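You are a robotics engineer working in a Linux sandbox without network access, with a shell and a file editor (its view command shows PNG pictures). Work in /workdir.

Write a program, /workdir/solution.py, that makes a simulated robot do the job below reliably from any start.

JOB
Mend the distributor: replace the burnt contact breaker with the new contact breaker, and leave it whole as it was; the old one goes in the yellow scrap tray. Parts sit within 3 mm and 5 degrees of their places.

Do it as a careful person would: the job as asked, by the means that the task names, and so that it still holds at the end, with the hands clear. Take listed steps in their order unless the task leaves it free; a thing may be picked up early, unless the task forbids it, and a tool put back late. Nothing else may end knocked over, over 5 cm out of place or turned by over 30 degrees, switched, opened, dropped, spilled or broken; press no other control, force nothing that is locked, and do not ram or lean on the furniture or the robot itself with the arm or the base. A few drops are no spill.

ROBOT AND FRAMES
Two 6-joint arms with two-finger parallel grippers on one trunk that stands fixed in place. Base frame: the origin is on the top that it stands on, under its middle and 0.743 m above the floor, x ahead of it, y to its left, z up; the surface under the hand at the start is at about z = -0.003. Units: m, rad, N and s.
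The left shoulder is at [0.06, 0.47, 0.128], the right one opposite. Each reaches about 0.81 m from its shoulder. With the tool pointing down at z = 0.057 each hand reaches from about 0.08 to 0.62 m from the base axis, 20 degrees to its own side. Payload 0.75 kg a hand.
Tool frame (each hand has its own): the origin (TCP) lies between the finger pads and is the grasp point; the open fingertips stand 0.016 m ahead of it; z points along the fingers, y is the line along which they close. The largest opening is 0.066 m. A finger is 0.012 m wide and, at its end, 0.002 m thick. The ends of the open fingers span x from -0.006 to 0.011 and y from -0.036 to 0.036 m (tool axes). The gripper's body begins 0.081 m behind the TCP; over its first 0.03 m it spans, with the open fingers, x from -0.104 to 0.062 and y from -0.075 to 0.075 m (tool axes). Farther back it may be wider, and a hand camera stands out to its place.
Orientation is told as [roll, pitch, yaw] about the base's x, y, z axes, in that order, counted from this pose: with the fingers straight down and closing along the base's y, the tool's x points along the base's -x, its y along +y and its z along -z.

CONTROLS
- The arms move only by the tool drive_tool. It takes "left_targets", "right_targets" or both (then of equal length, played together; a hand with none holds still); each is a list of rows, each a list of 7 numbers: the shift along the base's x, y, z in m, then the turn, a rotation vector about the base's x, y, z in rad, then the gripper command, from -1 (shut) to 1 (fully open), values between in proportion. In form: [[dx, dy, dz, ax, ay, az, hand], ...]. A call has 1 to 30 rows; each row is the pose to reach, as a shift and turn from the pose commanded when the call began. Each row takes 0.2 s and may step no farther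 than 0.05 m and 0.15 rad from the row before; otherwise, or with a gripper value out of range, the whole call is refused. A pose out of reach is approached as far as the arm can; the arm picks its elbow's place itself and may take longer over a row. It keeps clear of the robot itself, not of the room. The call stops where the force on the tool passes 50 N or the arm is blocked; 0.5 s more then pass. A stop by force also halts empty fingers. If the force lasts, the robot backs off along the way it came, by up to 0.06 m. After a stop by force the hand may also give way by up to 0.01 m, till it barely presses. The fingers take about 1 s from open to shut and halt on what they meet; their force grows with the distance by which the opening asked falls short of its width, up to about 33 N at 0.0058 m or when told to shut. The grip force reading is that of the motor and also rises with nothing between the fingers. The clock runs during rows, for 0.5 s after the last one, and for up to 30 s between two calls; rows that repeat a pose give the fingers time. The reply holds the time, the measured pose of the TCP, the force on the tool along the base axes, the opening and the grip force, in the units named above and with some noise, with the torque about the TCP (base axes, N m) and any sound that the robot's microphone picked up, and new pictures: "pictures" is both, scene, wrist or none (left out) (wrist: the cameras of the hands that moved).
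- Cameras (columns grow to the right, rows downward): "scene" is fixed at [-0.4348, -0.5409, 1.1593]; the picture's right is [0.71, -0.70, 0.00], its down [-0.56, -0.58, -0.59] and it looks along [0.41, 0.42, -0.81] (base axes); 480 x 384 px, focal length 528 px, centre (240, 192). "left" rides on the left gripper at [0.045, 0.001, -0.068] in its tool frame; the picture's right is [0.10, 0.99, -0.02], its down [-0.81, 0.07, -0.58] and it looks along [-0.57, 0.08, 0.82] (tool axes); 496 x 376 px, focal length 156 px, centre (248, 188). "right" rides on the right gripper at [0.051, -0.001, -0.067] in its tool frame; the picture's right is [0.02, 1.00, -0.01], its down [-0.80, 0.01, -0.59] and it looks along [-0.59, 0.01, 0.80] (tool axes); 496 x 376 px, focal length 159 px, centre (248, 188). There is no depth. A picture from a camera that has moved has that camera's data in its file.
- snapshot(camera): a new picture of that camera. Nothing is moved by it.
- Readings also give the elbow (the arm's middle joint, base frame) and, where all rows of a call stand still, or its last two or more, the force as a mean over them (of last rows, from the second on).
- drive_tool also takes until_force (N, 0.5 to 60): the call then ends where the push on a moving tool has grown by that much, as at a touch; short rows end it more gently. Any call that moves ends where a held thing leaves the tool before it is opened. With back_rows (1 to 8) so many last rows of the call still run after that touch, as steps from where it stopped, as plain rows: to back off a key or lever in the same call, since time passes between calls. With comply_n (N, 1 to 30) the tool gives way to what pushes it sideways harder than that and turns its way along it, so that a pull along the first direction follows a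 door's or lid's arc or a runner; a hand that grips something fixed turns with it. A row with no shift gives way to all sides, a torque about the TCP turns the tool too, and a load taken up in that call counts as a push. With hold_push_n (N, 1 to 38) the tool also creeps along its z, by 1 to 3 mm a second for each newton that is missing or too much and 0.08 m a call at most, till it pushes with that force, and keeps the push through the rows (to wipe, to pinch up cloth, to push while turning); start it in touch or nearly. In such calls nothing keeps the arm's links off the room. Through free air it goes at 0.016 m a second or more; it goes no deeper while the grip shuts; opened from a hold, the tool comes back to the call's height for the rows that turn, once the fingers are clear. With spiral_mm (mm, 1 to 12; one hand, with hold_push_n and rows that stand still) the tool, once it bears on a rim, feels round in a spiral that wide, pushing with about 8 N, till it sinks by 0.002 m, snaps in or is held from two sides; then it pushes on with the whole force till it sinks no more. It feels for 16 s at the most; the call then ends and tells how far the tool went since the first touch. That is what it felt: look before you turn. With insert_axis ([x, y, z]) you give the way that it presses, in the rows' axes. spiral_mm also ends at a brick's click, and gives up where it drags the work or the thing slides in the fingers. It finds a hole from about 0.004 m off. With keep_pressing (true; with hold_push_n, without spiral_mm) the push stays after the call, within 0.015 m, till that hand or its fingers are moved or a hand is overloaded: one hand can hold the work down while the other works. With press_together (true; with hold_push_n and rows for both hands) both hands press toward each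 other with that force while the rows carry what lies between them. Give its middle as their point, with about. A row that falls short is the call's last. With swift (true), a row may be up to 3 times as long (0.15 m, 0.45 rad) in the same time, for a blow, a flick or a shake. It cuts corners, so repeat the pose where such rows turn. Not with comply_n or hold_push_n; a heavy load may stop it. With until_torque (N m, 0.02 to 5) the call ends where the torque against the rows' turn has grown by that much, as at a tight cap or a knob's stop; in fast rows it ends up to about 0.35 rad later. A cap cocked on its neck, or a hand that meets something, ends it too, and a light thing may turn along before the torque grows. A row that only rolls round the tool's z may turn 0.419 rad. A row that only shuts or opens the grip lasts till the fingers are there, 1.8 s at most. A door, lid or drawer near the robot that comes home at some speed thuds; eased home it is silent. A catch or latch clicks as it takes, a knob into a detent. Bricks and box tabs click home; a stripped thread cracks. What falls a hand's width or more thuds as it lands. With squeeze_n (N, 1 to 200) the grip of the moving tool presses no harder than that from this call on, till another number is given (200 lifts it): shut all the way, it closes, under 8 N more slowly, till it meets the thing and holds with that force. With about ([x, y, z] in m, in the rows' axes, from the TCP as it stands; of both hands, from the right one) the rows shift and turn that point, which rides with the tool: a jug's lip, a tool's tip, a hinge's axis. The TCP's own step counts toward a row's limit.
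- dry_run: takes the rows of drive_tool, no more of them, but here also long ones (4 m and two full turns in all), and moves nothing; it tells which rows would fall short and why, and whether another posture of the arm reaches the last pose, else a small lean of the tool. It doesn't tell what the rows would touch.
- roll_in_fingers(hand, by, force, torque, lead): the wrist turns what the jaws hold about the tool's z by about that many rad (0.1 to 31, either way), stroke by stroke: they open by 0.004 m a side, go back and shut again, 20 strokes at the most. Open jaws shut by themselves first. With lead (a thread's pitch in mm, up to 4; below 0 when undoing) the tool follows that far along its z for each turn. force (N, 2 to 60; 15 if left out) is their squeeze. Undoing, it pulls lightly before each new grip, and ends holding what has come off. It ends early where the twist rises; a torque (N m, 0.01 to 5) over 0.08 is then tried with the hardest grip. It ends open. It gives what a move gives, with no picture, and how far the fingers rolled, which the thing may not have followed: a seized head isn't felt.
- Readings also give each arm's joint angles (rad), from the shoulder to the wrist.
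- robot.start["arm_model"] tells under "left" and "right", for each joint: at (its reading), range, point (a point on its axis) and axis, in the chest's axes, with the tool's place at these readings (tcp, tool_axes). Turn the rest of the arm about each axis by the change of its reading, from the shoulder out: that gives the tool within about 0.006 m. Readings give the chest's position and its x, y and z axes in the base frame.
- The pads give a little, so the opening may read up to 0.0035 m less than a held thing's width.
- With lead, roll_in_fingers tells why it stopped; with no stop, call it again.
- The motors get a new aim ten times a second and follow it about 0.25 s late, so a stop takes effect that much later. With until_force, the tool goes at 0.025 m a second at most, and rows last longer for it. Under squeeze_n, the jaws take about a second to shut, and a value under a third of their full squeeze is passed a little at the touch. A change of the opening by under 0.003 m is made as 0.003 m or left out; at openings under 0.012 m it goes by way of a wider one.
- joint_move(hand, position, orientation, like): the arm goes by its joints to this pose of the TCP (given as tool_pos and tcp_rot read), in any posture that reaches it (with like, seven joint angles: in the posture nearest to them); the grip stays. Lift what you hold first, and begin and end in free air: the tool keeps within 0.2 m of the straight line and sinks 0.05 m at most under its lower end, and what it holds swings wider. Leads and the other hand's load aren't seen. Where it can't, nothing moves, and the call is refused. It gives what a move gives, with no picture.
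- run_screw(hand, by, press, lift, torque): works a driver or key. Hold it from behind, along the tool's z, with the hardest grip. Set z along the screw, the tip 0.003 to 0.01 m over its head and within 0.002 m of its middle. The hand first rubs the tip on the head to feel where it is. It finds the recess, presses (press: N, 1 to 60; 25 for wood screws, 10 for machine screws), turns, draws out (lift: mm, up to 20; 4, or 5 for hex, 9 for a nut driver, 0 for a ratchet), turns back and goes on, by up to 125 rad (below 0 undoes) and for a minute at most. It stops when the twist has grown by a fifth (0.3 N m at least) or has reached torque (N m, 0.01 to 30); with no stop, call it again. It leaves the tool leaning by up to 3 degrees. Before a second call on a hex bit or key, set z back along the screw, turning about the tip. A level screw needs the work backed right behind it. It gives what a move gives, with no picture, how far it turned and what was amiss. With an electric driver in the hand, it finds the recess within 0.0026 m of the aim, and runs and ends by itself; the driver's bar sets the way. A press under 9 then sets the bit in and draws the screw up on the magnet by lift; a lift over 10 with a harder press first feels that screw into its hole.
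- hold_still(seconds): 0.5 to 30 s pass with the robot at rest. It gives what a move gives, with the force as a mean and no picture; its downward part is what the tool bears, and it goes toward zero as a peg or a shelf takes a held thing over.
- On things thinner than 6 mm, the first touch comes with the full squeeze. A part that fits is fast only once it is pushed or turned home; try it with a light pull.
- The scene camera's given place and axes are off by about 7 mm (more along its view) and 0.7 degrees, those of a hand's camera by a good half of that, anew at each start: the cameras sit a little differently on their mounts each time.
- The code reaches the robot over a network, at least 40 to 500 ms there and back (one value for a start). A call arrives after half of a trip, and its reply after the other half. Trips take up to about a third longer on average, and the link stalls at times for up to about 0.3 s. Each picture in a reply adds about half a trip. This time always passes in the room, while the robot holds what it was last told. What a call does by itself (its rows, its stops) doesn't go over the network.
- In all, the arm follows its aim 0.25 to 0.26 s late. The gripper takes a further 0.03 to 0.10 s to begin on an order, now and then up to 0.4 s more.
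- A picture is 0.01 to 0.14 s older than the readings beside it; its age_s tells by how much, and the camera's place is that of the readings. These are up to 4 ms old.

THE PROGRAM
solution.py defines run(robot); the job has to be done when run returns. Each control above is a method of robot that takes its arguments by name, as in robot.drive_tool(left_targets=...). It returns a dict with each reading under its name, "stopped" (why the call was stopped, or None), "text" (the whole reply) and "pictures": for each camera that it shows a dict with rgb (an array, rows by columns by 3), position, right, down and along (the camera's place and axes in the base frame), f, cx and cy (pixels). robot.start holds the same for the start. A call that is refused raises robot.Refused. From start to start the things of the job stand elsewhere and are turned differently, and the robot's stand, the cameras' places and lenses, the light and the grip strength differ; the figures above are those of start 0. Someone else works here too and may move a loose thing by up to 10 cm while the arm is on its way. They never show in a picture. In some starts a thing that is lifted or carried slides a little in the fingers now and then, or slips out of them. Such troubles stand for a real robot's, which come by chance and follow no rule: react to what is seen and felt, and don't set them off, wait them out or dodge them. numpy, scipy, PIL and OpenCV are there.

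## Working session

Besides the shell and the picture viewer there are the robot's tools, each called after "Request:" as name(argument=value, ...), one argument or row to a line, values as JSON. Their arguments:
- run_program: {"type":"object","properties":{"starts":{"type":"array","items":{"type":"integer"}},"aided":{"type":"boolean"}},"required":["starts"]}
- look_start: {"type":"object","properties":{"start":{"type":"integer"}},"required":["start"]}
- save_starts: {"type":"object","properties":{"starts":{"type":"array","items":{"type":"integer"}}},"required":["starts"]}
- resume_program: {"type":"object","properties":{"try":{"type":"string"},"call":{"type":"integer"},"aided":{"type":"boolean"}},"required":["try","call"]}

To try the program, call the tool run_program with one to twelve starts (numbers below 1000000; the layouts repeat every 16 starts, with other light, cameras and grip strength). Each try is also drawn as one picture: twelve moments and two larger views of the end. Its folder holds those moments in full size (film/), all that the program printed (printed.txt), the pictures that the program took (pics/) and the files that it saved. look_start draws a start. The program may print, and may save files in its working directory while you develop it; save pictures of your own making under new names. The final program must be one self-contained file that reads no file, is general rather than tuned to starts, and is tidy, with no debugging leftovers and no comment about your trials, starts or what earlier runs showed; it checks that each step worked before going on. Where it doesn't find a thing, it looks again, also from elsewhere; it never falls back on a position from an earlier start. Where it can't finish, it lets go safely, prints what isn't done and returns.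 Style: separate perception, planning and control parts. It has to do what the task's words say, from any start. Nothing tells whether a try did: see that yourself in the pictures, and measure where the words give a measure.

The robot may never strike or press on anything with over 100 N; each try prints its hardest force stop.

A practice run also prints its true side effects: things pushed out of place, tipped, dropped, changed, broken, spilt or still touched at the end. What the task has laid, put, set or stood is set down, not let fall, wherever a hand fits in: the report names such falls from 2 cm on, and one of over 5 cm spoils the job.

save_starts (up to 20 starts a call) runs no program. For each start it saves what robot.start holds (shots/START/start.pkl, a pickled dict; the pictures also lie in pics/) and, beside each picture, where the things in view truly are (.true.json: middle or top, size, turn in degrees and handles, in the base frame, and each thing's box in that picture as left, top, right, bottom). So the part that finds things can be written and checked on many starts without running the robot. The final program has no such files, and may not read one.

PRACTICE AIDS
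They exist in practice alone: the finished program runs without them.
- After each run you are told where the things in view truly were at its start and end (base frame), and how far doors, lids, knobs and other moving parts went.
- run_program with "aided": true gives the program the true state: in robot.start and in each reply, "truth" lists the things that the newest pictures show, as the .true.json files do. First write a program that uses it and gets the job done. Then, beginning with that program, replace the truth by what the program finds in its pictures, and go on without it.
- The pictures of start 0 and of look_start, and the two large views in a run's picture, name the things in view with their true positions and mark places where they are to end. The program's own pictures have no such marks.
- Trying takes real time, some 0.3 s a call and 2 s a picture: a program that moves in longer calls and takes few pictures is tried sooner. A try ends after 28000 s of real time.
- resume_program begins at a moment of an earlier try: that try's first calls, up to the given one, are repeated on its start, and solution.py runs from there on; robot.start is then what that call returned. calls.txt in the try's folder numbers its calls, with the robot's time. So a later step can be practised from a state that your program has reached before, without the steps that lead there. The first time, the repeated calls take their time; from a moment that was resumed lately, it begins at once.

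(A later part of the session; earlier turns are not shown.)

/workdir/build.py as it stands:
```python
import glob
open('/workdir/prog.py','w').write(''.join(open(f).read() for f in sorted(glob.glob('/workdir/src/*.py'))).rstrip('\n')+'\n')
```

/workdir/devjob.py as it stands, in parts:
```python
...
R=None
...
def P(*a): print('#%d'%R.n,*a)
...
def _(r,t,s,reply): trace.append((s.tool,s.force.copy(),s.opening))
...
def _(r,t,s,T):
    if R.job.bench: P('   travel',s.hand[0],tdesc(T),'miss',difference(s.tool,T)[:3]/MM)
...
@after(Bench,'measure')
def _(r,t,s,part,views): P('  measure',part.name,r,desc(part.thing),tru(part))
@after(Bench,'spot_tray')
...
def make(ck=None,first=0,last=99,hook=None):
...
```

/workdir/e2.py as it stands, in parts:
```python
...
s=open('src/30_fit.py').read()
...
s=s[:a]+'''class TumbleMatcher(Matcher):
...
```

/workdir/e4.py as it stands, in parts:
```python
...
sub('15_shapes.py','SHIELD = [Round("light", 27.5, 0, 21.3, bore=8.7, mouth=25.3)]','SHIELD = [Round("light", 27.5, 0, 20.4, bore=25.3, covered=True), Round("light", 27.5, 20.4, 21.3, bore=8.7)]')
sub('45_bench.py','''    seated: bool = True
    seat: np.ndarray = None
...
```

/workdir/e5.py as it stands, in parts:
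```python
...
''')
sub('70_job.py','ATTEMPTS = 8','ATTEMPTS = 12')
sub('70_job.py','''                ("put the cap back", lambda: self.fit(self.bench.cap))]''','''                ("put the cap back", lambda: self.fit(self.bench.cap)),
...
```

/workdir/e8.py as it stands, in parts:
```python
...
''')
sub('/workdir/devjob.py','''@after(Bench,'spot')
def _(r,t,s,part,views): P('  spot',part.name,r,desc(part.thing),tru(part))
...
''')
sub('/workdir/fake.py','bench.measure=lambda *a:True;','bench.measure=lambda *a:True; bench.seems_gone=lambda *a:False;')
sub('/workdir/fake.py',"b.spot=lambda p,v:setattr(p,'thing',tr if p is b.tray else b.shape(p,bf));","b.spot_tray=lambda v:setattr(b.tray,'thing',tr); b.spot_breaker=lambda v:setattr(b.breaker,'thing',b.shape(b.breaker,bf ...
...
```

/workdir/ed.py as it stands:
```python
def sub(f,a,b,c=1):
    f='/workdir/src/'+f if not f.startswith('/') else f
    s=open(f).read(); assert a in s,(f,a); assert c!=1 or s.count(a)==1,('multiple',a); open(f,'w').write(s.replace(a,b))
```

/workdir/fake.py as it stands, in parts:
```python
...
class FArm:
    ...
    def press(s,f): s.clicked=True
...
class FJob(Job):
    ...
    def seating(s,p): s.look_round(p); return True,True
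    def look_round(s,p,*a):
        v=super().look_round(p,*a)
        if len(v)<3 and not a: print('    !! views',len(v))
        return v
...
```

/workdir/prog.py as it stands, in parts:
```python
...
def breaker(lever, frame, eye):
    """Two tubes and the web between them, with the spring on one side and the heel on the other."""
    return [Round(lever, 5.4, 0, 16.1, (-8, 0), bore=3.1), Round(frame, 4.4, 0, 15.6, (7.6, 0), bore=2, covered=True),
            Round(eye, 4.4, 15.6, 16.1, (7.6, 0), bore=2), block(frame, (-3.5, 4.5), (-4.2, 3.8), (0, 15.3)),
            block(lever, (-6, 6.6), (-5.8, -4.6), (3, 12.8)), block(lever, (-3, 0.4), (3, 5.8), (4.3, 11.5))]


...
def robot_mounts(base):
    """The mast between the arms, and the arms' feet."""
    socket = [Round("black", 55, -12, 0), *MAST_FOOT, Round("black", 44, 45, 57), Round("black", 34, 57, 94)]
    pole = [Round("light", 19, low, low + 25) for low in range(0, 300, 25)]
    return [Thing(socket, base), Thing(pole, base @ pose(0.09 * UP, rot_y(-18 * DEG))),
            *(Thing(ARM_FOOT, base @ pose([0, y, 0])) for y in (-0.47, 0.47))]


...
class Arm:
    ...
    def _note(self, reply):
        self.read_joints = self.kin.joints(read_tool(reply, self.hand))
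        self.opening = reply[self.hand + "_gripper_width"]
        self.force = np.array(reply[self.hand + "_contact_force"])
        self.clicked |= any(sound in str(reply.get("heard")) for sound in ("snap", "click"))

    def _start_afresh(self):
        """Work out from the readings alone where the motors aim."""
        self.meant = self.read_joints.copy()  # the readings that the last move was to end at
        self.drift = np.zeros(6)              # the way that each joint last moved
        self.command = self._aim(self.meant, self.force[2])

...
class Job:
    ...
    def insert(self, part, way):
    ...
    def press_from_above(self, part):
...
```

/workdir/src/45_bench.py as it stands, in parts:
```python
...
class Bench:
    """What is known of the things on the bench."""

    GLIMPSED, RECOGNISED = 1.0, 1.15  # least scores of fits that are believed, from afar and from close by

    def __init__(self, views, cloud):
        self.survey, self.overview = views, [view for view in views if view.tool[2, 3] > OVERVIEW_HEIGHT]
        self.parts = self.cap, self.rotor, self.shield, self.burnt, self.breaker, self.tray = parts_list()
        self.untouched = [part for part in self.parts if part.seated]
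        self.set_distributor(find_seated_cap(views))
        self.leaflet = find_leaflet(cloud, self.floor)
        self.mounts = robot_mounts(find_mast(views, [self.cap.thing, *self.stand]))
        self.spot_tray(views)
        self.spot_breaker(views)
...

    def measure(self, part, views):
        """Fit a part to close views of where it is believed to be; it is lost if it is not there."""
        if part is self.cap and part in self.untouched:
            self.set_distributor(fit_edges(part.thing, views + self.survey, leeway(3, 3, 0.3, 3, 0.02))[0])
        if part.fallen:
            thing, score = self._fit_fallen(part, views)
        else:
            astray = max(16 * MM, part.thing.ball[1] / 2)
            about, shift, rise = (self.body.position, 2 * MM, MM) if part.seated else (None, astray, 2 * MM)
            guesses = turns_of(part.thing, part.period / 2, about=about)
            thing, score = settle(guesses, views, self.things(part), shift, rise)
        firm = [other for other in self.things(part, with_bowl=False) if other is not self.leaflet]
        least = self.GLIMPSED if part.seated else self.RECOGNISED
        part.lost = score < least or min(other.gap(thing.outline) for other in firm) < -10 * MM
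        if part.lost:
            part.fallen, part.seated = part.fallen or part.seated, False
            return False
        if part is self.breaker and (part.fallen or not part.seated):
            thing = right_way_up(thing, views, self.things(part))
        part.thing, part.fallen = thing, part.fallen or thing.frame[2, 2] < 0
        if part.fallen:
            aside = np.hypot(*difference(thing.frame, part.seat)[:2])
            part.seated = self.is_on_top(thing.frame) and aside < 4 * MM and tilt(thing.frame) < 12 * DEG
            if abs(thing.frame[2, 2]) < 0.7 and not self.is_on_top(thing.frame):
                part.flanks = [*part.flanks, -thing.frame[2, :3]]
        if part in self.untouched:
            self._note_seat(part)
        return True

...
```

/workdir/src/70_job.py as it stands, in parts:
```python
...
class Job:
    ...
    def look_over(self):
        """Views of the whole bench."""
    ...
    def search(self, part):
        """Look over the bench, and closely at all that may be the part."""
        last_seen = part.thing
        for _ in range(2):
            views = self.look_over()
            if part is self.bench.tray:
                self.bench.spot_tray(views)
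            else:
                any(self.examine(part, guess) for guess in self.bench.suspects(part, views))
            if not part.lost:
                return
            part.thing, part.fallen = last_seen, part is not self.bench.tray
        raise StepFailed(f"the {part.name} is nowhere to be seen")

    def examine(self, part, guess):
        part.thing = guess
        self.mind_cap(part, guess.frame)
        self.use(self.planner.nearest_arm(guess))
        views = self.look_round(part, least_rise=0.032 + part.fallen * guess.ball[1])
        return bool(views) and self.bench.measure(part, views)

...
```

```bash
cd /workdir && python - <<'E'
from ed import sub
sub('45_bench.py','''    GLIMPSED, RECOGNISED = 1.0, 1.15  # least scores of fits that are believed, from afar and from close by
''','''    GLIMPSED, RECOGNISED = 1.0, 1.15  # least scores of fits that are believed, from afar and from close by
    CERTAIN = 1.4                     # and of one that ends a search before all has been looked at
''')
sub('45_bench.py','def measure(self, part, views):','def measure(self, part, views, least=RECOGNISED):')
sub('45_bench.py','least = self.GLIMPSED if part.seated else self.RECOGNISED','least = self.GLIMPSED if part.seated else least')
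sub('70_job.py','''        for _ in range(2):
            views = self.look_over()''','''        for least in (Bench.CERTAIN, Bench.RECOGNISED):
            views = self.look_over()''')
sub('70_job.py','any(self.examine(part, guess) for','any(self.examine(part, guess, least) for')
sub('70_job.py','def examine(self, part, guess):','def examine(self, part, guess, least):')
sub('70_job.py','return bool(views) and self.bench.measure(part, views)','return bool(views) and self.bench.measure(part, views, least)')
E
python build.py; sed -n '/^class Space/,/def viewpoints/p' src/50_plan.py; cat fake.py; cat drop2.py; grep -h "would meet" runs/036_*/out.txt | cut -c1-250 | head
```

```text
class Space:
    """The room that an arm has among some things, with its load given in the tool's axes."""

    MOUNTS = robot_mounts(pose())
    PALM, FOREARM = Thing(PALM, pose()), Thing(FOREARM, pose())

    def __init__(self, kin, floor, things, opening, load=None):
        self.kin, self.floor, self.things, self.load = kin, floor, things, load
        self.points = np.vstack([thing.outline for thing in things])
        self.carried = [jaws(round(opening, 3)), self.PALM] + ([load] if load else [])
        self.guarded = guarded_hand(round(opening, 3)).outline

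    def gap(self, tool):
        """Least distance from the things; negative where the pose cannot be taken."""
        if self.kin.margin(tool) < 0.02 or self.height(tool) < -FLOOR_ERROR - MM:
            return -1
        outlines = [apply(tool, thing.outline) for thing in self.carried]
        joints = self.kin.joints(tool)
        elbow, _, _, axes = self.kin.chain(joints)
        forearm = pose(elbow, np.c_[np.cross(axes[2], axes[3]), axes[2], axes[3]])
        own = np.vstack([*outlines, apply(forearm, self.FOREARM.outline)])
        in_tool = apply(inverse(tool), self.points)
        return min(outlines[1][:, 2].min() - self.floor, *(thing.gap(own) for thing in self.things),
                   *(thing.gap(in_tool) for thing in self.carried), self._guard_gap(joints),
                   *(0.4 * apart(tool, barred) for barred in self.kin.barred))

    def height(self, tool):
        """Height of the lowest point of the hand and its load over the bench."""
        return min((thing.outline @ tool[2, :3]).min() for thing in self.carried) + tool[2, 3] - self.floor

    def _guard_gap(self, joints):
        """Room left before the robot, which goes by its bare readings, holds the hand off its own body."""
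        hand = apply(self.kin.tool(joints - self.kin.offsets), self.guarded)
        return min(thing.gap(hand) for thing in self.MOUNTS) - MM

    def is_free(self, start, end, needed, tight_spots=()):
        """Whether a straight move keeps a gap; away from tight spots, if any are named, a wider one."""
        path = straight_path(self.kin, self.kin.joints(start), self.kin.joints(end), 12 * MM, 0.12)
        least_height = min(self.height(start), self.height(end), TRAVEL_GAP) - 2 * MM
        for q in path[::-3] + path[-2::-3] + path[-3::-3]:
            tool = self.kin.tool(q)
            away = min((distance(tool, spot) for spot in tight_spots), default=0)
            if self.height(tool) < least_height or self.gap(tool) < needed + min(0.2 * away, TRAVEL_GAP):
                return False
        return True

    def way_out(self, tool, needed=NEAR_GAPS[0]):
        """The nearest pose with room to travel that a slow, straight move reaches; or None."""
        here = self.gap(tool)
        if here >= TRAVEL_GAP:
            return tool
        directions = [-tool[:3, 2], UP] + [unit(UP + aside * level(angle)) for aside in (0.3, 0.8, 3)
                                           for angle in angles(45 * DEG, np.pi)]
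        for length in np.arange(0.008, 0.25, 0.008):
            gaps = [self.gap(shifted(tool, length * direction)) for direction in directions]
            for direction, gap in zip(directions, gaps):
                if gap >= TRAVEL_GAP:
                    return shifted(tool, length * direction)
            directions = [d for d, gap in zip(directions, gaps) if gap >= min(here - 0.5 * MM, needed)]
        return None

    def route(self, start, end):
        """Poses through which to travel to `end`, if need be by way of the resting pose; or None."""
        if short := self._short_route(start, end):
            return short
        rest = resting_pose(np.sign(self.kin.shoulder[1]))
        there = self._short_route(rest, end)
        back = there and self._short_route(start, rest)
        return back and back + there

    def _short_route(self, start, end):
        """The shortest way with two corners at most; or None."""
        stops = [start, *self._corners(start)], [end, *self._corners(end)]
        pairs = sorted(itertools.product(*(range(len(side)) for side in stops)), key=lambda pair: (
            distance(start, stops[0][pair[0]]) + distance(stops[0][pair[0]], stops[1][pair[1]])
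            + distance(stops[1][pair[1]], end) + 0.02 * np.count_nonzero(pair)))
        for tight_spots in ((start, end), ()):
            free = functools.partial(self.is_free, needed=TRAVEL_GAP - 2 * MM, tight_spots=tight_spots)
            reached = functools.cache(lambda side, index: index == 0 or free(stops[side][0], stops[side][index]))
            for a, b in pairs:
                if reached(0, a) and reached(1, b) and free(stops[0][a], stops[1][b]):
                    return stops[0][a:a + bool(a)] + stops[1][b:b + bool(b)] + [end]
        return None

    def _corners(self, tool):
        """Poses above and round a pose, mostly towards the shoulder; some with the hand straightened."""
        inward = unit((self.kin.shoulder - tool[:3, 3]) * [1, 1, 0])
        swerves = (0, 0), (0.06, 0), (0.14, 0), (0.24, 0.02), (0.05, 0.06), (0.06, -0.02), (0.06, 0.02)
        corners = [shifted(tool, rise * UP + pull * inward + [ahead, 0, 0])
                   for rise in (0, 0.025, 0.06, 0.11, 0.17, 0.23) for pull, ahead in swerves]
        corners += [pointing_down(tool[:3, 3] + rise * UP + pull * inward, np.arctan2(-inward[1], -inward[0]))
                    for rise in (0.06, 0.14, 0.22) for pull in (0, 0.1, 0.2)]
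        return [corner for corner in corners[1:] if corner[2, 3] < 0.34 and self.kin.margin(corner) > 0.02]

    def viewpoints(self, thing, others, count, least_rise):
"""offline dry run of planning: no pictures, ideal arm"""
from vis import *
import time,sys,prog,traceback
class FArm:
    def __init__(s,a):
        s.kin=a.kin; s.hand=a.hand; s.side=a.side; s.goal=resting_pose(a.side); s.opening=s.aimed_opening=FULL_OPENING; s.clicked=s.holding=True; s.dist=0; s.slow=0; s.n=0
    tool=property(lambda s:s.goal); meant=property(lambda s:s.kin.joints(s.goal))
    def travel(s,T): assert s.kin.margin(T)>0; s.dist+=np.linalg.norm(difference(T,s.goal)[:3]); s.goal=T; s.n+=1
    def move(s,T,p): s.travel(T)
    def creep(s,T,steer=True,resistance=5):
        d=difference(T,s.goal)[:3]; s.slow+=np.linalg.norm(d)
        if s.kin.margin(T)<0: print('    !! creep out of reach',T[:3,3],s.kin.margin(T))
        s.goal=T
        if s.job.held and d[2]<0 and sys._getframe(1).f_code.co_name in('put','set_down','insert') and s.job.way is not None and T[2,3]<s.job.way.end[2,3]-.001: s.goal=s.job.way.end; return False
        return True
    def line_up(s,way,p,t): s.creep(way.gate)
    def relax(s): pass
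    def seek(s): pass
    def press(s,f): s.clicked=True
    def look(s,load=None): return None
    def grip(s,w,**k):
        s.aimed_opening=w; s.opening=w if w>0 else s.job.last.hold.width*s.job.bench.scale*MM
class FJob(Job):
    way=None
    def __init__(s,arms,bench):
        s.arms=[FArm(a) for a in arms]
        for a in s.arms: a.job=s
        s.arm=s.held=s.grip=None; s.tries_in_grip=0; s.bench=bench; s.planner=Planner(bench,[a.kin for a in arms])
        bench.measure=lambda *a:True; bench.seems_gone=lambda *a:False; bench.has_moved=lambda *a:False
    def check_grip(s): return 0
    def seating(s,p): s.look_round(p); return True,True
    def look_round(s,p,*a):
        v=super().look_round(p,*a)
        if len(v)<3 and not a: print('    !! views',len(v))
        return v
    def reach_round(s,part,grip,way):
        s.last=grip; s.way=None
        s.log.append('%s[%s w%.0f l%.0f r%.0f h%.0f]'%(part.name[:3],s.arm.hand[0],grip.hold.width,slant(way.end)/DEG,s.arm.kin.joints(way.end)[5]/DEG,np.linalg.norm(difference(way.hover,way.entry)[:3])/MM)); super().reach_round(part,grip,way)
    def choose_way(s,o):
        r=super().choose_way(o); w=s.way=r[1]; x='>%d(%.0f,%.0f l%.0f r%.0f h%.0f) '%(r[0],*(w.end[:2,3]/MM),slant(w.end)/DEG,s.arm.kin.joints(w.end)[5]/DEG,np.linalg.norm(difference(w.hover,w.entry)[:3])/MM); s.log+=[x]*(x!=s.log[-1]); return r
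def benches():
    import os
    if not os.path.exists('benches.pkl'):
        B={}
        for n,arms,k in surveys():
            for v in k['V']: v.kin.lens=(v.focal,v.centre,v.size); v.locate()
            b=Bench(k['V'],k['cloud']); B[n]=(arms,b.cap.thing.frame,b.scale,b.leaflet,b.tray.thing,b.breaker.thing.frame,b.mounts[0].frame); print(n,b.mounts[0].position/MM,desc(b.cap.thing))
        a,cf,s_,leaf,tr,bf,mf=B[32]; dl=pose([.273,.213,-.009],rot_z(0))@inverse(pose([.314-.005,.116,-.004]))
        B[44]=(a,pose([.083,.066,.082],rot_z(-87*DEG)),1.04,leaf.at(dl@leaf.frame),Thing(tray(126,89),pose([.077,-.185,-.009],rot_z(-117*DEG))),pose([.142,.019,-.009],rot_z(-73*DEG)),pose())
        pickle.dump(B,open('benches.pkl','wb'))
    for n,(arms,cf,s,leaf,tr,bf,mf) in pickle.load(open('benches.pkl','rb')).items():
        b=Bench.__new__(Bench); prog.find_seated_cap=lambda v:Thing(CAP,cf,s); prog.find_leaflet=lambda *a:leaf; prog.find_tray=lambda *a:tr; prog.find_mast=lambda *a:mf
        b.spot_tray=lambda v:setattr(b.tray,'thing',tr); b.spot_breaker=lambda v:setattr(b.breaker,'thing',b.shape(b.breaker,bf)); b.__init__([],None); yield n,arms,b
if __name__=='__main__':
  for n,arms,b in benches():
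    if len(sys.argv)>1 and str(n) not in sys.argv[1:]: continue
    j=FJob(arms,b); j.log=[]; t=time.time()
    try:
        for name,st in j.steps()[1:]: st()
        j.let_go()
    except StepFailed as e: j.log.append('FAILED %s: %s'%(name,e))
    print(n,'%.0fs'%(time.time()-t),'fast %.1f m in %d, slow %.2f'%tuple(sum(getattr(a,k) for a in j.arms) for k in('dist','n','slow')),''.join(j.log),flush=True)
"""dev only: lets go of the held part on purpose, to exercise the recovery"""
import devjob,os,re
from devjob import *
def make_hook(table):
    start=int(re.search(r'start(\d+)',os.getcwd()).group(1))
    todo=list(table.get(start,[])); st={'step':0,'n':0}
    def drop(job,tag):
        a=job.arm; P('DROP',job.held.name,tag,tdesc(a.tool))
        g=2*(a.opening+.005)/FULL_OPENING-1
        a.robot.drive_tool(**{a.hand+'_targets':[[0,0,0,0,0,0,min(g,1)]]})
        a.aimed_opening=min(a.opening+.005,FULL_OPENING); a.holding=False
        raise Setback('dropped on purpose')
    def due(tag):
        if (st['step'],tag) in todo: todo.remove((st['step'],tag)); return True
    old_put,old_creep,old_play=Job.put,Arm.creep,Arm._play
    def put(s,stages):
        if due('lift'): drop(s,'lift')
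        st['putting']=True
        try: return old_put(s,stages)
        finally: st['putting']=False
    Job.put=put
    for name in('insert','set_down'):
        def f(s,*a,old=getattr(Job,name)):
            if due('entry'): drop(s,'entry')
            return old(s,*a)
        setattr(Job,name,f)
    def play(s,path,*a):
        job=devjob.R.job
        if job.held and len(path)>5 and st.get('putting') and due('mid'):
            old_play(s,path[:len(path)//2-1]); drop(job,'mid')
        old_play(s,path,*a)
    Arm._play=play
    def hook(job,i): st['step']=i
    return hook
   #258 t=522.8 drive_tool: left hand out of reach, approached as far as the arm can: row 11 (row 11: the arm would meet the robot's body; short by 0.004 m and 0.105 rad)
   #263 t=534.1 drive_tool: left hand out of reach, approached as far as the arm can: row 10 (row 10: the arm would meet the robot's body; short by 0.004 m and 0.105 rad)
   #264 t=535.2 drive_tool: left hand out of reach, approached as far as the arm can: row 1 (row 1: the arm would meet the robot's body; short by 0.016 m and 0.035 rad)
   #265 t=536.3 drive_tool: left hand out of reach, approached as far as the arm can: row 1 (row 1: the arm would meet the robot's body; short by 0.016 m and 0.035 rad)
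   #266 t=537.4 drive_tool: left hand out of reach, approached as far as the arm can: row 1 (row 1: the arm would meet the robot's body; short by 0.014 m and 0.035 rad)
   #271 t=549.0 drive_tool: left hand out of reach, approached as far as the arm can: row 10 (row 10: the arm would meet the robot's body; short by 0.003 m and 0.087 rad)
   #272 t=550.1 drive_tool: left hand out of reach, approached as far as the arm can: row 1 (row 1: the arm would meet the robot's body; short by 0.012 m and 0.035 rad)
   #277 t=561.4 drive_tool: left hand out of reach, approached as far as the arm can: row 10 (row 10: the arm would meet the robot's body; short by 0.004 m and 0.087 rad)
   #282 t=572.8 drive_tool: left hand out of reach, approached as far as the arm can: row 10 (row 10: the arm would meet the robot's body; short by 0.004 m and 0.105 rad)
   #283 t=573.9 drive_tool: left hand out of reach, approached as far as the arm can: row 1 (row 1: the arm would meet the robot's body; short by 0.016 m and 0.035 rad)
```

```bash
cd /workdir && python - <<'E'
from ed import sub
sub('/workdir/fake.py','def press(s,f):','def press(s,f,depth=0):')
sub('/workdir/fake.py',"def seating(s,p): s.look_round(p); return True,True","def seating(s,p):\n        s.look_round(p)\n        if p.clicks: s.press_from_above(p)\n        return True,True")
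sub('/workdir/devjob.py',"def _(r,t,s,part,views): P('  measure'","def _(r,t,s,part,views,*a): P('  measure'")
E
cat t44.py t63.py; (timeout 550 python fake.py 32 33 34 35 36 37 38 39 > a.log 2>&1 & timeout 550 python fake.py 40 41 42 43 44 45 46 47 > b.log 2>&1; wait); cat a.log b.log | sed -E 's/^([0-9]+ [0-9]+s).*(bur\[.*)dus.*/\1 \2/' | cut -c1-250; grep -c FAILED a.log b.log
```

```text
from fake import *
rng=np.random.default_rng(int(sys.argv[1]))
for n,arms,b in benches():
    if str(n) not in sys.argv[2:]: continue
    j=FJob(arms,b); j.log=[]
    for name,st in j.steps()[1:5]: st()
    for part,(name,st) in zip((b.breaker,b.shield,b.rotor,b.cap),j.steps()[5:]):
        rests=[resting_on(x) for x in part.flanks] if rng.random()<.6 else [resting_on(UP)] if part is not b.cap else [resting_on(x) for x in part.flanks]
        R=rests[rng.integers(len(rests))]
        while 1:
            t=b.shape(part,pose([rng.uniform(0,.22),rng.uniform(-.2,.3),0],rot_z(rng.uniform(0,7)))@R); t=t.at(shifted(t.frame,UP*(b.floor-t.outline[:,2].min())))
            if min(min(o.gap(t.outline),t.gap(o.outline)) for o in b.things(part))>.003: break
        part.thing=t; j.log=[]; t0=time.time(); part.fallen=True
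        try: st()
        except StepFailed as e: j.log.append('FAILED %s'%e); part.thing=b.shape(part,part.seat); part.seated=True; j.held=None; [setattr(a,'goal',resting_pose(a.side)) for a in j.arms]
        print(n,desc(t)[:-8],'gap %.0f'%(min(o.gap(t.outline) for o in b.things(part))/MM),'%.0fs'%(time.time()-t0),''.join(j.log),flush=True)
"""offline: one loose thing shifted by up to 10 cm after all is taken off"""
from fake import *
rng=np.random.default_rng(int(sys.argv[1]))
for n,arms,b in benches():
    if str(n) not in sys.argv[2:]: continue
    j=FJob(arms,b); j.log=[]
    for name,st in j.steps()[1:5]: st()
    for part,(name,st) in zip((b.breaker,b.shield,b.rotor,b.cap),j.steps()[5:]):
        t0=part.thing; saved=[(p,p.thing,p.seated) for p in b.parts]
        for rep in range(3):
            for p,t,s in saved: p.thing,p.seated=t,s
            while 1:
                t=t0.at(shifted(t0.frame,rng.uniform(.04,.1)*level(rng.uniform(0,7))))
                g,o=min(((min(o.gap(t.outline),t.gap(o.outline)),i) for i,o in enumerate(b.things(part))))
                if .003<g<(.02 if rng.random()<.9 else 1) and t.position[0]>-.04: break
            part.thing=t; j.log=[]; tt=time.time()
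            try: st()
            except StepFailed as e:
                j.log.append('FAILED %s'%e); part.thing=b.shape(part,part.seat); part.seated=True; j.held=None
                for a in j.arms: a.goal=resting_pose(a.side)
            print(n,part.name,(t.position/MM).round()[:2],'gap %.0f to %d'%(g/MM,o),'%.0fs'%(time.time()-tt),''.join(j.log),flush=True)
32 25s bur[r w25 l0 r85 h16]>0(144,-215 l0 r12 h0) new[r w25 l0 r-166 h0]>0(98,64 l0 r95 h16) 
33 22s bur[r w25 l0 r81 h8]>0(187,-246 l0 r0 h0) new[r w25 l0 r-60 h0]>0(142,26 l0 r81 h16) 
    !! views 2
34 29s bur[r w25 l0 r79 h8]>0(158,-189 l0 r11 h0) new[r w25 l0 r-126 h0]>0(125,80 l0 r79 h16) 
35 20s bur[r w25 l0 r83 h8]>0(165,-279 l0 r1 h0) new[r w25 l0 r139 h0]>0(110,-26 l0 r83 h16) 
36 29s bur[r w25 l0 r87 h8]>0(35,-203 l0 r5 h0) new[l w25 l30 r77 h0]>1(88,175 l30 r52 h0) new[l w25 l0 r96 h0]>0(98,24 l0 r-84 h16) 
37 22s bur[r w25 l0 r78 h8]>0(201,-256 l0 r-3 h0) new[r w25 l0 r-48 h16]>0(127,12 l0 r78 h16) 
38 41s bur[r w25 l0 r82 h8]>0(147,-214 l0 r11 h0) new[l w10 l15 r-109 h0]>1(74,175 l0 r83 h0) new[l w25 l0 r6 h0]>0(132,59 l0 r-80 h16) 
39 22s bur[l w25 l0 r-85 h8]>0(129,-114 l0 r7 h0) new[l w25 l10 r132 h0]>0(80,56 l10 r92 h16) 
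40 25s bur[r w25 l0 r84 h8]>0(162,-167 l0 r11 h0) new[r w25 l10 r-117 h0]>0(115,78 l10 r97 h16) 
41 27s bur[r w25 l0 r90 h16]>0(62,-124 l0 r-0 h0) new[l w25 l0 r1 h8]>0(102,75 l0 r-70 h16) 
42 21s bur[r w25 l0 r86 h8]>0(134,-237 l0 r12 h0) new[r w25 l0 r-151 h0]>0(99,26 l0 r86 h16) 
43 21s bur[r w25 l0 r83 h8]>0(169,-190 l0 r9 h0) new[r w25 l10 r-62 h0]>0(115,75 l10 r87 h16) 
45 23s bur[r w25 l0 r88 h16]>0(85,-169 l0 r-5 h0) new[r w25 l0 r17 h0]>0(128,72 l0 r88 h16) 
46 22s bur[r w25 l0 r86 h16]>0(153,-234 l0 r8 h0) new[l w25 l10 r87 h0]>0(114,40 l10 r-78 h16) 
47 23s bur[r w25 l0 r80 h16]>0(82,-163 l0 r-4 h0) new[l w25 l0 r80 h0]>0(91,63 l0 r-92 h16) 
44 33s bur[r w25 l0 r86 h8]>0(77,-182 l0 r-3 h0) new[l w10 l10 r-14 h0]>1(2,276 l10 r2 h0) new[l w25 l10 r-47 h0]>0(73,65 l10 r-73 h16) 
a.log:0
b.log:0
```

```bash
cd /workdir && cat > solution.py <<'E'
import sys; sys.path.insert(0,'/workdir')
import devjob
from devjob import *
def hook(job,i):
    if i==5:
        b=job.bench; b.mounts=robot_mounts(b.mounts[0].frame); b.cap.fallen=False
run=devjob.make(ck='040_start230/ck_511_s99.pkl',first=5,hook=hook)
E
```

```text
(no output)
```

Request:
resume_program(
  try="040_start230",
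  call=511,
  aided=true,
)

```text
start 230: the program ran to its end; ended at 1924 s after 495 calls; force stops 0; side effects: none; picture: runs/042_start230/film.png
truly, at the start (base frame, m): contact breaker middle [0.045, 0.059, 0.007], turned 3.0 degrees; distributor cap middle [0.143, 0.056, 0.14], turned -90.0 degrees; yellow scrap tray top [0.139, -0.22, 0.002], turned -91.0 degrees; distributor leaflet middle [0.336, 0.087, 0.122], turned -95.0 degrees; scrap tray middle [0.139, -0.22, 0.01], turned -91.0 degrees; mainshaft leaflet middle [0.606, 0.055, 0.122], turned 91.0 degrees
truly, at the end (base frame, m): distributor cap middle [0.143, 0.056, 0.14], turned -90.0 degrees; burnt contact breaker middle [0.138, -0.218, 0.011], turned -31.0 degrees; yellow scrap tray top [0.139, -0.22, 0.002], turned -91.0 degrees; scrap tray middle [0.139, -0.22, 0.01], turned -91.0 degrees; distributor leaflet middle [0.336, 0.087, 0.122], turned -95.0 degrees
#494 The distributor is mended. calls 495 t 1923 real 643 s
```

```bash
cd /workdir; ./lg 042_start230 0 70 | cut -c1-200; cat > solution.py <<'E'
import sys; sys.path.insert(0,'/workdir')
import devjob
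from devjob import *
def hook(job,i):
    if i==5:
        b=job.bench; b.mounts=robot_mounts(b.mounts[0].frame); b.breaker.fallen=b.breaker.lost=True
        r=devjob.R.hold_still(seconds=0.5)
        for a in job.arms: a._note(r); a._start_afresh(); a.aimed_opening=a.opening
        job.arm=job.arms[0]
run=devjob.make(ck='040_start231/ck_374_s5.pkl',first=5,last=6,hook=hook)
E
```

```text
#0 ===== 5 fit the new breaker t=1065
#49   suspects cap 24 views [[166, 322, -1], [156, -214, -1]] TRUE [179.00 341.00  -2.00] yaw -61.0 tilt 0
#57   measure cap True [178.99 344.33  -1.52] yaw -60.5 tilt 0.0 TRUE [179.00 341.00  -2.00] yaw -61.0 tilt 0
#57   choose_grip new breaker L w 10.2 [63.19 63.39 17.94] yaw 14 lean 15 cpu 9.0
#67   measure new breaker True [48.95 60.34 -2.17] yaw 2.1 tilt 0.0 TRUE [45.00 59.00 -2.00] yaw 3.0 tilt 0
#67   choose_grip new breaker L w 10.2 [63.59 62.99 17.75] yaw 12 lean 15 cpu 8.5
#68    grip 20.5 -> 22.1 {}
```

Request:
resume_program(
  try="040_start231",
  call=702,
  aided=true,
)

```text
start 231: the program ran to its end; ended at 2442 s after 522 calls; force stops 0; side effects: none; picture: runs/043_start231/film.png
truly, at the start (base frame, m): contact breaker middle [0.171, 0.11, 0.003], turned -116.0 degrees; distributor cap middle [0.096, 0.056, 0.13], turned -90.0 degrees; yellow scrap tray top [0.131, -0.111, -0.001], turned -3.0 degrees; distributor leaflet middle [0.314, -0.004, 0.126], turned -91.0 degrees; mainshaft leaflet middle [0.532, 0.053, 0.126], turned 90.0 degrees
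truly, at the end (base frame, m): dust shield middle [0.095, 0.056, 0.104], turned -94.0 degrees; rotor arm middle [0.163, 0.181, 0.005], turned -89.0 degrees; distributor cap middle [0.181, 0.29, 0.036], turned -59.0 degrees; burnt contact breaker middle [0.129, -0.109, 0.008], turned 180.0 degrees; yellow scrap tray top [0.131, -0.111, -0.001], turned -3.0 degrees; scrap tray middle [0.131, -0.111, 0.007], turned -3.0 degrees
#187 new breaker: the grip has given way; trying again | #520 The distributor is mended. calls 522 t 2442 real 1088 s
```

```bash
cd /workdir && cp prog.py solution.py; ./lg 043_start231 0 440 | grep -v "grip [0-9]" | cut -c1-200
```

```text
#0 ===== 5 fit the new breaker t=1343
#50   suspects new breaker 24 views [[97, 56, 93], [50, 172, -4], [128, -94, -4], [136, 168, -4], [178, -154, -4]] TRUE [ 52.00 178.00  -6.00] yaw 60.0 tilt 180
#59   fallen new breaker 4 views [110.41  62.02 101.59] yaw 177.5 tilt 124.8 c [102.91  62.05  97.28] score 0.50 cpu 46
#59   measure new breaker False [96.56 56.14 92.79] yaw -115.4 tilt 0.0 TRUE [ 52.00 178.00  -6.00] yaw 60.0 tilt 180
#71   fallen new breaker 4 views [ 54.94 179.43  11.84] yaw -120.7 tilt 179.6 c [ 54.58 178.84   3.22] score 2.12 cpu 52
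#71   measure new breaker True [ 54.94 179.43  11.84] yaw -120.7 tilt 179.6 TRUE [ 52.00 178.00  -6.00] yaw 60.0 tilt 180
#83   fallen new breaker 4 views [ 55.03 179.52  11.53] yaw -120.1 tilt 179.6 c [ 54.67 178.82   2.92] score 2.06 cpu 51
#83   measure new breaker True [ 55.03 179.52  11.53] yaw -120.1 tilt 179.6 TRUE [ 52.00 178.00  -6.00] yaw 60.0 tilt 180
#83   choose_grip new breaker L w 25.4 [ 47.41 183.04   8.33] yaw 150 lean 40 cpu 1.1
#111   in hand: moved [ 0.67 -0.08  0.03] [-0.05 -0.13  0.35] score 1.90 [ 55.19 177.59  29.31] yaw -120.4 tilt 179.6 TRUE [ 52.00 176.00  12.00] yaw 60.0 tilt 180 w 26.9
#119   in hand: moved [ 0.67  0.15 -0.67] [-6.22 -0.22  8.83] score 1.50 [ 46.44 173.16  20.80] yaw 28.0 tilt 89.7 TRUE [ 52.00 178.00  12.00] yaw -59.0 tilt 90 w 26.6
#121   in hand: moved [ 0.01 -0.07 -0.04] [ 0.01 -0.03 -0.47] score 1.46 [ 47.58 175.96  23.05] yaw -36.5 tilt 89.7 TRUE [ 52.00 181.00  16.00] yaw -59.0 tilt 90 w 26.6
#127    creep l -> False dir [ 0.01 -0.02 -1.00] miss [-0.47  0.30 12.68] [ 0.32  0.03 -0.30] 27.4/2 21.3/2 18.5/2 15.1/2 12.8/5 12.7/14
#158   fallen new breaker 4 views [ 49.40 173.86   0.41] yaw 17.8 tilt 87.9 c [ 56.69 178.49   0.89] score 1.90 cpu 50
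#158   measure new breaker True [ 49.40 173.86   0.41] yaw 17.8 tilt 87.9 TRUE [ 54.00 178.00  -8.00] yaw -61.0 tilt 90
#158   choose_grip new breaker L w 25.4 [ 62.56 181.25  12.25] yaw -152 lean 48 cpu 0.8
#187    creep l -> exc dir [0.01 0.01 1.00] miss [ 0.88 -1.17 -0.85] [-0.19 -0.33  0.09] 16.2/5 12.7/7 10.3/4 7.4/4 3.3/4 0.9/5
#187 !!!! new breaker: the grip has given way; trying again
#245   suspects new breaker 24 views [[97, 56, 93], [58, 182, -4], [128, -94, -4], [128, -122, -4], [178, -156, -4]] TRUE [ 58.00 175.00  -8.00] yaw -56.0 tilt 90
#254   fallen new breaker 4 views [107.13  64.98  93.34] yaw 85.1 tilt 84.9 c [106.59  56.35  93.57] score 0.92 cpu 40
#254   measure new breaker False [96.56 56.14 92.79] yaw 16.4 tilt 0.0 TRUE [ 58.00 175.00  -8.00] yaw -56.0 tilt 90
#268   fallen new breaker 4 views [ 54.02 169.63   1.15] yaw 48.8 tilt 93.3 c [ 60.75 175.06   0.82] score 2.03 cpu 42
#268   measure new breaker True [ 54.02 169.63   1.15] yaw 48.8 tilt 93.3 TRUE [ 58.00 175.00  -8.00] yaw -56.0 tilt 90
#279   fallen new breaker 4 views [ 53.83 170.52   0.83] yaw 36.6 tilt 91.3 c [ 60.88 175.53   0.79] score 1.85 cpu 43
#279   measure new breaker True [ 53.83 170.52   0.83] yaw 36.6 tilt 91.3 TRUE [ 58.00 175.00  -8.00] yaw -56.0 tilt 90
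#279   choose_grip new breaker L w 25.4 [ 66.42 178.43  12.43] yaw -149 lean 46 cpu 1.3
#313   in hand: moved [-0.43 -0.21 -0.09] [-0.08  0.04 -0.27] score 1.51 [ 54.99 168.56  20.05] yaw 36.8 tilt 91.2 TRUE [ 60.00 173.00  11.00] yaw -58.0 tilt 90 w 26.7
#319   in hand: moved [-0.08 -0.02  0.31] [-0.04  0.18  1.22] score 1.93 [ 58.50 179.41  12.48] yaw -61.2 tilt 1.2 TRUE [ 55.00 180.00  12.00] yaw -61.0 tilt 2 w 26.7
#324    creep l -> False dir [-0.09 -0.01 -1.00] miss [-0.27 -0.89 13.90] [-0.22  0.04 -0.11] 25.8/2 19.8/2 17.2/2 14.0/4 13.8/10
#355   fallen new breaker 4 views [ 55.10 178.45  -5.71] yaw -61.1 tilt 0.0 c [ 54.74 179.10   2.91] score 2.23 cpu 41
#355   measure new breaker True [ 55.10 178.45  -5.71] yaw -61.1 tilt 0.0 TRUE [ 52.00 179.00  -6.00] yaw -60.0 tilt 0
#355   choose_grip new breaker L w 25.4 [ 58.56 182.19  13.27] yaw 39 lean 10 cpu 0.4
#379   in hand: moved [ 0.35 -0.29 -0.09] [-0.04 -0.17  1.27] score 1.79 [ 55.05 177.84  12.40] yaw -62.1 tilt 0.1 TRUE [ 52.00 178.00  13.00] yaw -60.0 tilt 0 w 26.7
#386   in hand: moved [-0.11  0.11  0.07] [ 0.07 -0.06 -1.38] score 1.58 [ 69.29  55.85 129.71] yaw -90.1 tilt 0.2 TRUE [ 69.00  57.00 130.00] yaw -90.0 tilt 0 w 26.7
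#397   in hand: moved [ 0.01 -0.07 -0.04] [ 0.02 -0.07  0.15] score 1.51 [ 81.64  55.89 105.19] yaw -91.2 tilt 0.3 TRUE [ 81.00  57.00 105.00] yaw -91.0 tilt 0 w 26.7
#404    creep l -> False dir [-0.03  0.00 -1.00] miss [-0.26 -0.64  2.23] [-0.20  0.06  0.34] 13.0/2 10.7/2 7.9/3 4.5/2 2.4/6 2.3/9 2.2/12
#405    press l clicked False 0.0/4/1 side [0.00 0.00]
#432   measure new breaker True [81.20 55.53 91.87] yaw -91.5 tilt 0.2 TRUE [81.00 56.00 92.00] yaw -91.0 tilt 0
#432   sits_right new breaker True [ 0.11 -0.14 -1.02] [ 0.43 -1.03 -0.20] TRUE [81.00 56.00 92.00] yaw -91.0 tilt 0
#432 ===== 6 put the dust shield back t=2304
#436   choose_grip dust shield L w 55 [ 59.44 266.61  19.60] yaw -90 lean 0 cpu 0.1
```

```bash
cd /workdir && cp prog.py prog_v5.py; cat > dev_sol.py <<'E'
import sys; sys.path.insert(0,'/workdir')
import devjob
run=devjob.make()
E
cp dev_sol.py solution.py; cat summ.py
```

```text
"""one line per aided run: final true misses of the seated parts"""
import sys,glob,re,dev,numpy as np,os
for d in sorted(glob.glob('runs/%s_start*'%sys.argv[1])):
    run=os.path.basename(d); first={}; last={}; fmax=0
    for n,name,k,r in dev.load(run):
        for t in r.get('truth') or []: first.setdefault(t['name'],t); last[t['name']]=t
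        for h in('left','right'): fmax=max(fmax,np.linalg.norm(r.get(h+'_contact_force',[0])))
    o=[]
    for a,b in(('contact breaker','burnt contact breaker'),('dust shield',)*2,('rotor arm',)*2,('distributor cap',)*2):
        if a in last and b in first: o.append('%s %.0fmm %+.0f/%d'%(a.split()[-1][:3],1000*np.linalg.norm(np.subtract(last[a]['centre'],first[b]['centre'])),(last[a]['yaw']-first[b]['yaw']+180)%360-180,last[a]['tilt']))
    print(run,' | '.join(o),'fmax %.0f'%fmax)
```

Request:
run_program(
  starts=[232,233,234,235,236,237,238,239,244,245,246,247],
  aided=true,
)

```text
start 232: the program ran to its end; ended at 1083 s after 773 calls; force stops 0; side effects: none; picture: runs/044_start232/film.png
truly, at the start (base frame, m): contact breaker middle [0.192, -0.02, 0.0], turned 101.0 degrees; distributor cap middle [0.13, 0.079, 0.128], turned -90.0 degrees; yellow scrap tray top [0.162, -0.17, -0.005], turned -97.0 degrees; distributor leaflet middle [0.354, 0.081, 0.122], turned -90.0 degrees; mainshaft leaflet middle [0.573, 0.06, 0.122], turned 90.0 degrees
truly, at the end (base frame, m): distributor cap middle [0.13, 0.079, 0.128], turned -89.0 degrees; burnt contact breaker middle [0.162, -0.171, 0.004], turned -30.0 degrees; yellow scrap tray top [0.162, -0.17, -0.005], turned -97.0 degrees; scrap tray middle [0.162, -0.17, 0.003], turned -97.0 degrees; distributor leaflet middle [0.354, 0.081, 0.122], turned -90.0 degrees
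#772 The distributor is mended. calls 773 t 1083 real 937 s

start 233: the program ran to its end; ended at 1243 s after 819 calls; force stops 0; side effects: none; picture: runs/044_start233/film.png
truly, at the start (base frame, m): contact breaker middle [0.185, 0.156, 0.004], turned -152.0 degrees; distributor cap middle [0.112, 0.074, 0.125], turned -95.0 degrees; yellow scrap tray top [0.06, -0.13, -0.001], turned 177.0 degrees; distributor leaflet middle [0.325, -0.002, 0.129], turned -94.0 degrees
truly, at the end (base frame, m): distributor cap middle [0.112, 0.074, 0.125], turned -94.0 degrees; burnt contact breaker middle [0.06, -0.127, 0.008], turned -1.0 degrees; yellow scrap tray top [0.06, -0.128, -0.001], turned 177.0 degrees; scrap tray middle [0.06, -0.128, 0.008], turned 177.0 degrees
#240 dust shield: the left arm stopped in row 2 (left hand): the held thing left the tool; the commanded pose is now the measured one; trying again | #817 The distributor is mended. calls 819 t 1243 real 997 s

start 234: the program ran to its end; ended at 1140 s after 730 calls; force stops 0; side effects: none; picture: runs/044_start234/film.png
truly, at the start (base frame, m): contact breaker middle [0.134, -0.15, 0.005], turned 138.0 degrees; distributor cap middle [0.116, 0.023, 0.126], turned -92.0 degrees; yellow scrap tray top [0.134, -0.244, 0.0], turned -94.0 degrees; distributor leaflet middle [0.318, -0.11, 0.119], turned -99.0 degrees; scrap tray middle [0.134, -0.244, 0.009], turned -94.0 degrees; mainshaft leaflet middle [0.552, 0.009, 0.119], turned 88.0 degrees
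truly, at the end (base frame, m): distributor cap middle [0.116, 0.023, 0.126], turned -92.0 degrees; burnt contact breaker middle [0.135, -0.24, 0.009], turned -31.0 degrees; yellow scrap tray top [0.134, -0.244, 0.0], turned -94.0 degrees; scrap tray middle [0.134, -0.244, 0.009], turned -94.0 degrees; distributor leaflet middle [0.318, -0.11, 0.119], turned -99.0 degrees
#729 The distributor is mended. calls 730 t 1140 real 984 s

start 235: the program ran to its end; ended at 1120 s after 746 calls; force stops 0; side effects: none; picture: runs/044_start235/film.png
truly, at the start (base frame, m): contact breaker middle [0.086, -0.093, -0.001], turned 46.0 degrees; distributor cap middle [0.121, 0.077, 0.124], turned -88.0 degrees; yellow scrap tray top [0.162, -0.193, -0.006], turned -92.0 degrees; distributor leaflet middle [0.326, -0.011, 0.129], turned -83.0 degrees; scrap tray middle [0.162, -0.193, 0.003], turned -92.0 degrees; mainshaft leaflet middle [0.557, 0.091, 0.129], turned 92.0 degrees
truly, at the end (base frame, m): distributor cap middle [0.121, 0.077, 0.124], turned -88.0 degrees; burnt contact breaker middle [0.162, -0.189, 0.003], turned 2.0 degrees; yellow scrap tray top [0.162, -0.193, -0.006], turned -92.0 degrees; scrap tray middle [0.162, -0.193, 0.003], turned -92.0 degrees
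#745 The distributor is mended. calls 746 t 1120 real 965 s

start 236: the program ran to its end; ended at 1932 s after 1085 calls; force stops 0; side effects: none; picture: runs/044_start236/film.png
truly, at the start (base frame, m): contact breaker middle [0.142, 0.019, 0.0], turned -73.0 degrees; distributor cap middle [0.083, 0.066, 0.122], turned -87.0 degrees; yellow scrap tray top [0.077, -0.185, -0.005], turned -117.0 degrees; distributor leaflet middle [0.273, 0.213, 0.116], turned -85.0 degrees; mainshaft leaflet middle [0.529, 0.103, 0.116], turned 75.0 degrees; scrap tray middle [0.077, -0.185, 0.004], turned -117.0 degrees
truly, at the end (base frame, m): distributor cap middle [0.083, 0.066, 0.122], turned -86.0 degrees; burnt contact breaker middle [0.09, -0.158, 0.004], turned -3.0 degrees; yellow scrap tray top [0.077, -0.185, -0.005], turned -117.0 degrees; distributor leaflet middle [0.273, 0.213, 0.116], turned -85.0 degrees; scrap tray middle [0.077, -0.185, 0.004], turned -117.0 degrees
#508 new breaker: the hand did not get on its line; trying again | #1017 burnt breaker: the burnt breaker is not where it should be; trying again | #1084 The distributor is mended. calls 1085 t 1932 real 1426 s

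start 237: the program ran to its end; ended at 1082 s after 729 calls; force stops 0; side effects: none; picture: runs/044_start237/film.png
truly, at the start (base frame, m): contact breaker middle [0.076, -0.092, 0.001], turned -20.0 degrees; distributor cap middle [0.143, 0.07, 0.122], turned -95.0 degrees; yellow scrap tray top [0.087, -0.174, -0.004], turned 10.0 degrees; distributor leaflet middle [0.369, 0.166, 0.119], turned -93.0 degrees; scrap tray middle [0.087, -0.174, 0.004], turned 10.0 degrees; mainshaft leaflet middle [0.578, 0.032, 0.119], turned 85.0 degrees
truly, at the end (base frame, m): distributor cap middle [0.143, 0.07, 0.122], turned -95.0 degrees; burnt contact breaker middle [0.089, -0.174, 0.005], turned 0.0 degrees; yellow scrap tray top [0.087, -0.174, -0.004], turned 10.0 degrees; distributor leaflet middle [0.369, 0.166, 0.119], turned -93.0 degrees; scrap tray middle [0.087, -0.174, 0.004], turned 10.0 degrees
#728 The distributor is mended. calls 729 t 1082 real 935 s

start 238: the program ran to its end; ended at 1072 s after 750 calls; force stops 0; side effects: none; picture: runs/044_start238/film.png
truly, at the start (base frame, m): contact breaker middle [0.07, -0.075, 0.004], turned 112.0 degrees; distributor cap middle [0.123, 0.04, 0.125], turned -91.0 degrees; yellow scrap tray top [0.154, -0.236, -0.001], turned -102.0 degrees; scrap tray middle [0.154, -0.236, 0.007], turned -102.0 degrees; distributor leaflet middle [0.306, 0.073, 0.123], turned -97.0 degrees; mainshaft leaflet middle [0.559, 0.031, 0.123], turned 89.0 degrees
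truly, at the end (base frame, m): distributor cap middle [0.123, 0.04, 0.125], turned -90.0 degrees; burnt contact breaker middle [0.153, -0.233, 0.008], turned -28.0 degrees; yellow scrap tray top [0.154, -0.236, -0.001], turned -102.0 degrees; scrap tray middle [0.154, -0.236, 0.007], turned -102.0 degrees; distributor leaflet middle [0.306, 0.073, 0.123], turned -97.0 degrees
#749 The distributor is mended. calls 750 t 1072 real 925 s

start 239: the program ran to its end; ended at 1207 s after 764 calls; force stops 0; side effects: none; picture: runs/044_start239/film.png
truly, at the start (base frame, m): contact breaker middle [0.091, 0.214, 0.007], turned 105.0 degrees; distributor cap middle [0.1, 0.064, 0.129], turned -85.0 degrees
truly, at the end (base frame, m): distributor cap middle [0.1, 0.064, 0.129], turned -85.0 degrees; scrap tray middle [0.076, -0.168, 0.011], turned -174.0 degrees; distributor leaflet middle [0.323, 0.048, 0.131], turned -85.0 degrees
#762 The distributor is mended. calls 764 t 1207 real 975 s

start 244: the program ran to its end; ended at 2028 s after 1045 calls; force stops 0; side effects: none; picture: runs/044_start244/film.png
truly, at the start (base frame, m): contact breaker middle [0.047, 0.082, 0.01], turned 55.0 degrees; distributor cap middle [0.114, 0.022, 0.147], turned -92.0 degrees; yellow scrap tray top [0.036, -0.207, 0.004], turned -77.0 degrees; distributor leaflet middle [0.304, 0.024, 0.135], turned -99.0 degrees; mainshaft leaflet middle [0.55, 0.011, 0.135], turned 88.0 degrees; scrap tray middle [0.036, -0.207, 0.012], turned -77.0 degrees
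truly, at the end (base frame, m): distributor cap middle [0.114, 0.022, 0.147], turned -91.0 degrees; burnt contact breaker middle [0.036, -0.206, 0.013], turned 0.0 degrees; yellow scrap tray top [0.036, -0.206, 0.004], turned -77.0 degrees; scrap tray middle [0.036, -0.206, 0.012], turned -77.0 degrees; distributor leaflet middle [0.304, 0.024, 0.135], turned -99.0 degrees
#1043 The distributor is mended. calls 1045 t 2028 real 1457 s

start 245: the program ran to its end; ended at 1205 s after 780 calls; force stops 0; side effects: none; picture: runs/044_start245/film.png
truly, at the start (base frame, m): contact breaker middle [0.208, -0.047, 0.008], turned 27.0 degrees; distributor cap middle [0.135, 0.011, 0.144], turned -86.0 degrees; yellow scrap tray top [0.193, -0.262, 0.003], turned -93.0 degrees; scrap tray middle [0.193, -0.262, 0.012], turned -93.0 degrees; distributor leaflet middle [0.345, -0.002, 0.128], turned -88.0 degrees
truly, at the end (base frame, m): distributor cap middle [0.135, 0.011, 0.144], turned -87.0 degrees; burnt contact breaker middle [0.195, -0.257, 0.013], turned -30.0 degrees; yellow scrap tray top [0.193, -0.262, 0.003], turned -93.0 degrees; scrap tray middle [0.193, -0.262, 0.012], turned -93.0 degrees
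#779 The distributor is mended. calls 780 t 1205 real 973 s

start 246: the program ran to its end; ended at 1764 s after 975 calls; force stops 0; side effects: none; picture: runs/044_start246/film.png
truly, at the start (base frame, m): contact breaker middle [0.045, 0.059, 0.007], turned 3.0 degrees; distributor cap middle [0.143, 0.056, 0.14], turned -90.0 degrees; yellow scrap tray top [0.139, -0.22, 0.002], turned -91.0 degrees; distributor leaflet middle [0.336, 0.087, 0.122], turned -95.0 degrees; scrap tray middle [0.139, -0.22, 0.01], turned -91.0 degrees; mainshaft leaflet middle [0.606, 0.055, 0.122], turned 91.0 degrees
truly, at the end (base frame, m): distributor cap middle [0.143, 0.056, 0.14], turned -91.0 degrees; burnt contact breaker middle [0.139, -0.221, 0.011], turned -31.0 degrees; yellow scrap tray top [0.139, -0.22, 0.002], turned -91.0 degrees; scrap tray middle [0.139, -0.22, 0.01], turned -91.0 degrees; distributor leaflet middle [0.336, 0.087, 0.122], turned -95.0 degrees
#374 new breaker: it has been moved; trying again | #392 new breaker: the new breaker is not where it should be; trying again | #492 new breaker: the grip has given way; trying again | #974 The distributor is mended. calls 975 t 1764 real 1469 s

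start 247: the program ran to its end; ended at 1782 s after 970 calls; force stops 0; side effects: none; picture: runs/044_start247/film.png
truly, at the start (base frame, m): contact breaker middle [0.171, 0.11, 0.003], turned -116.0 degrees; distributor cap middle [0.096, 0.056, 0.13], turned -90.0 degrees; yellow scrap tray top [0.131, -0.111, -0.001], turned -3.0 degrees; distributor leaflet middle [0.314, -0.004, 0.126], turned -91.0 degrees; mainshaft leaflet middle [0.532, 0.053, 0.126], turned 90.0 degrees
truly, at the end (base frame, m): distributor cap middle [0.096, 0.056, 0.13], turned -90.0 degrees; burnt contact breaker middle [0.13, -0.111, 0.008], turned -179.0 degrees; yellow scrap tray top [0.131, -0.113, -0.001], turned -3.0 degrees; scrap tray middle [0.131, -0.113, 0.007], turned -3.0 degrees
#96 cap: the grip has given way; trying again | #218 cap: the grip has given way; trying again | #969 The distributor is mended. calls 970 t 1782 real 1419 s
```

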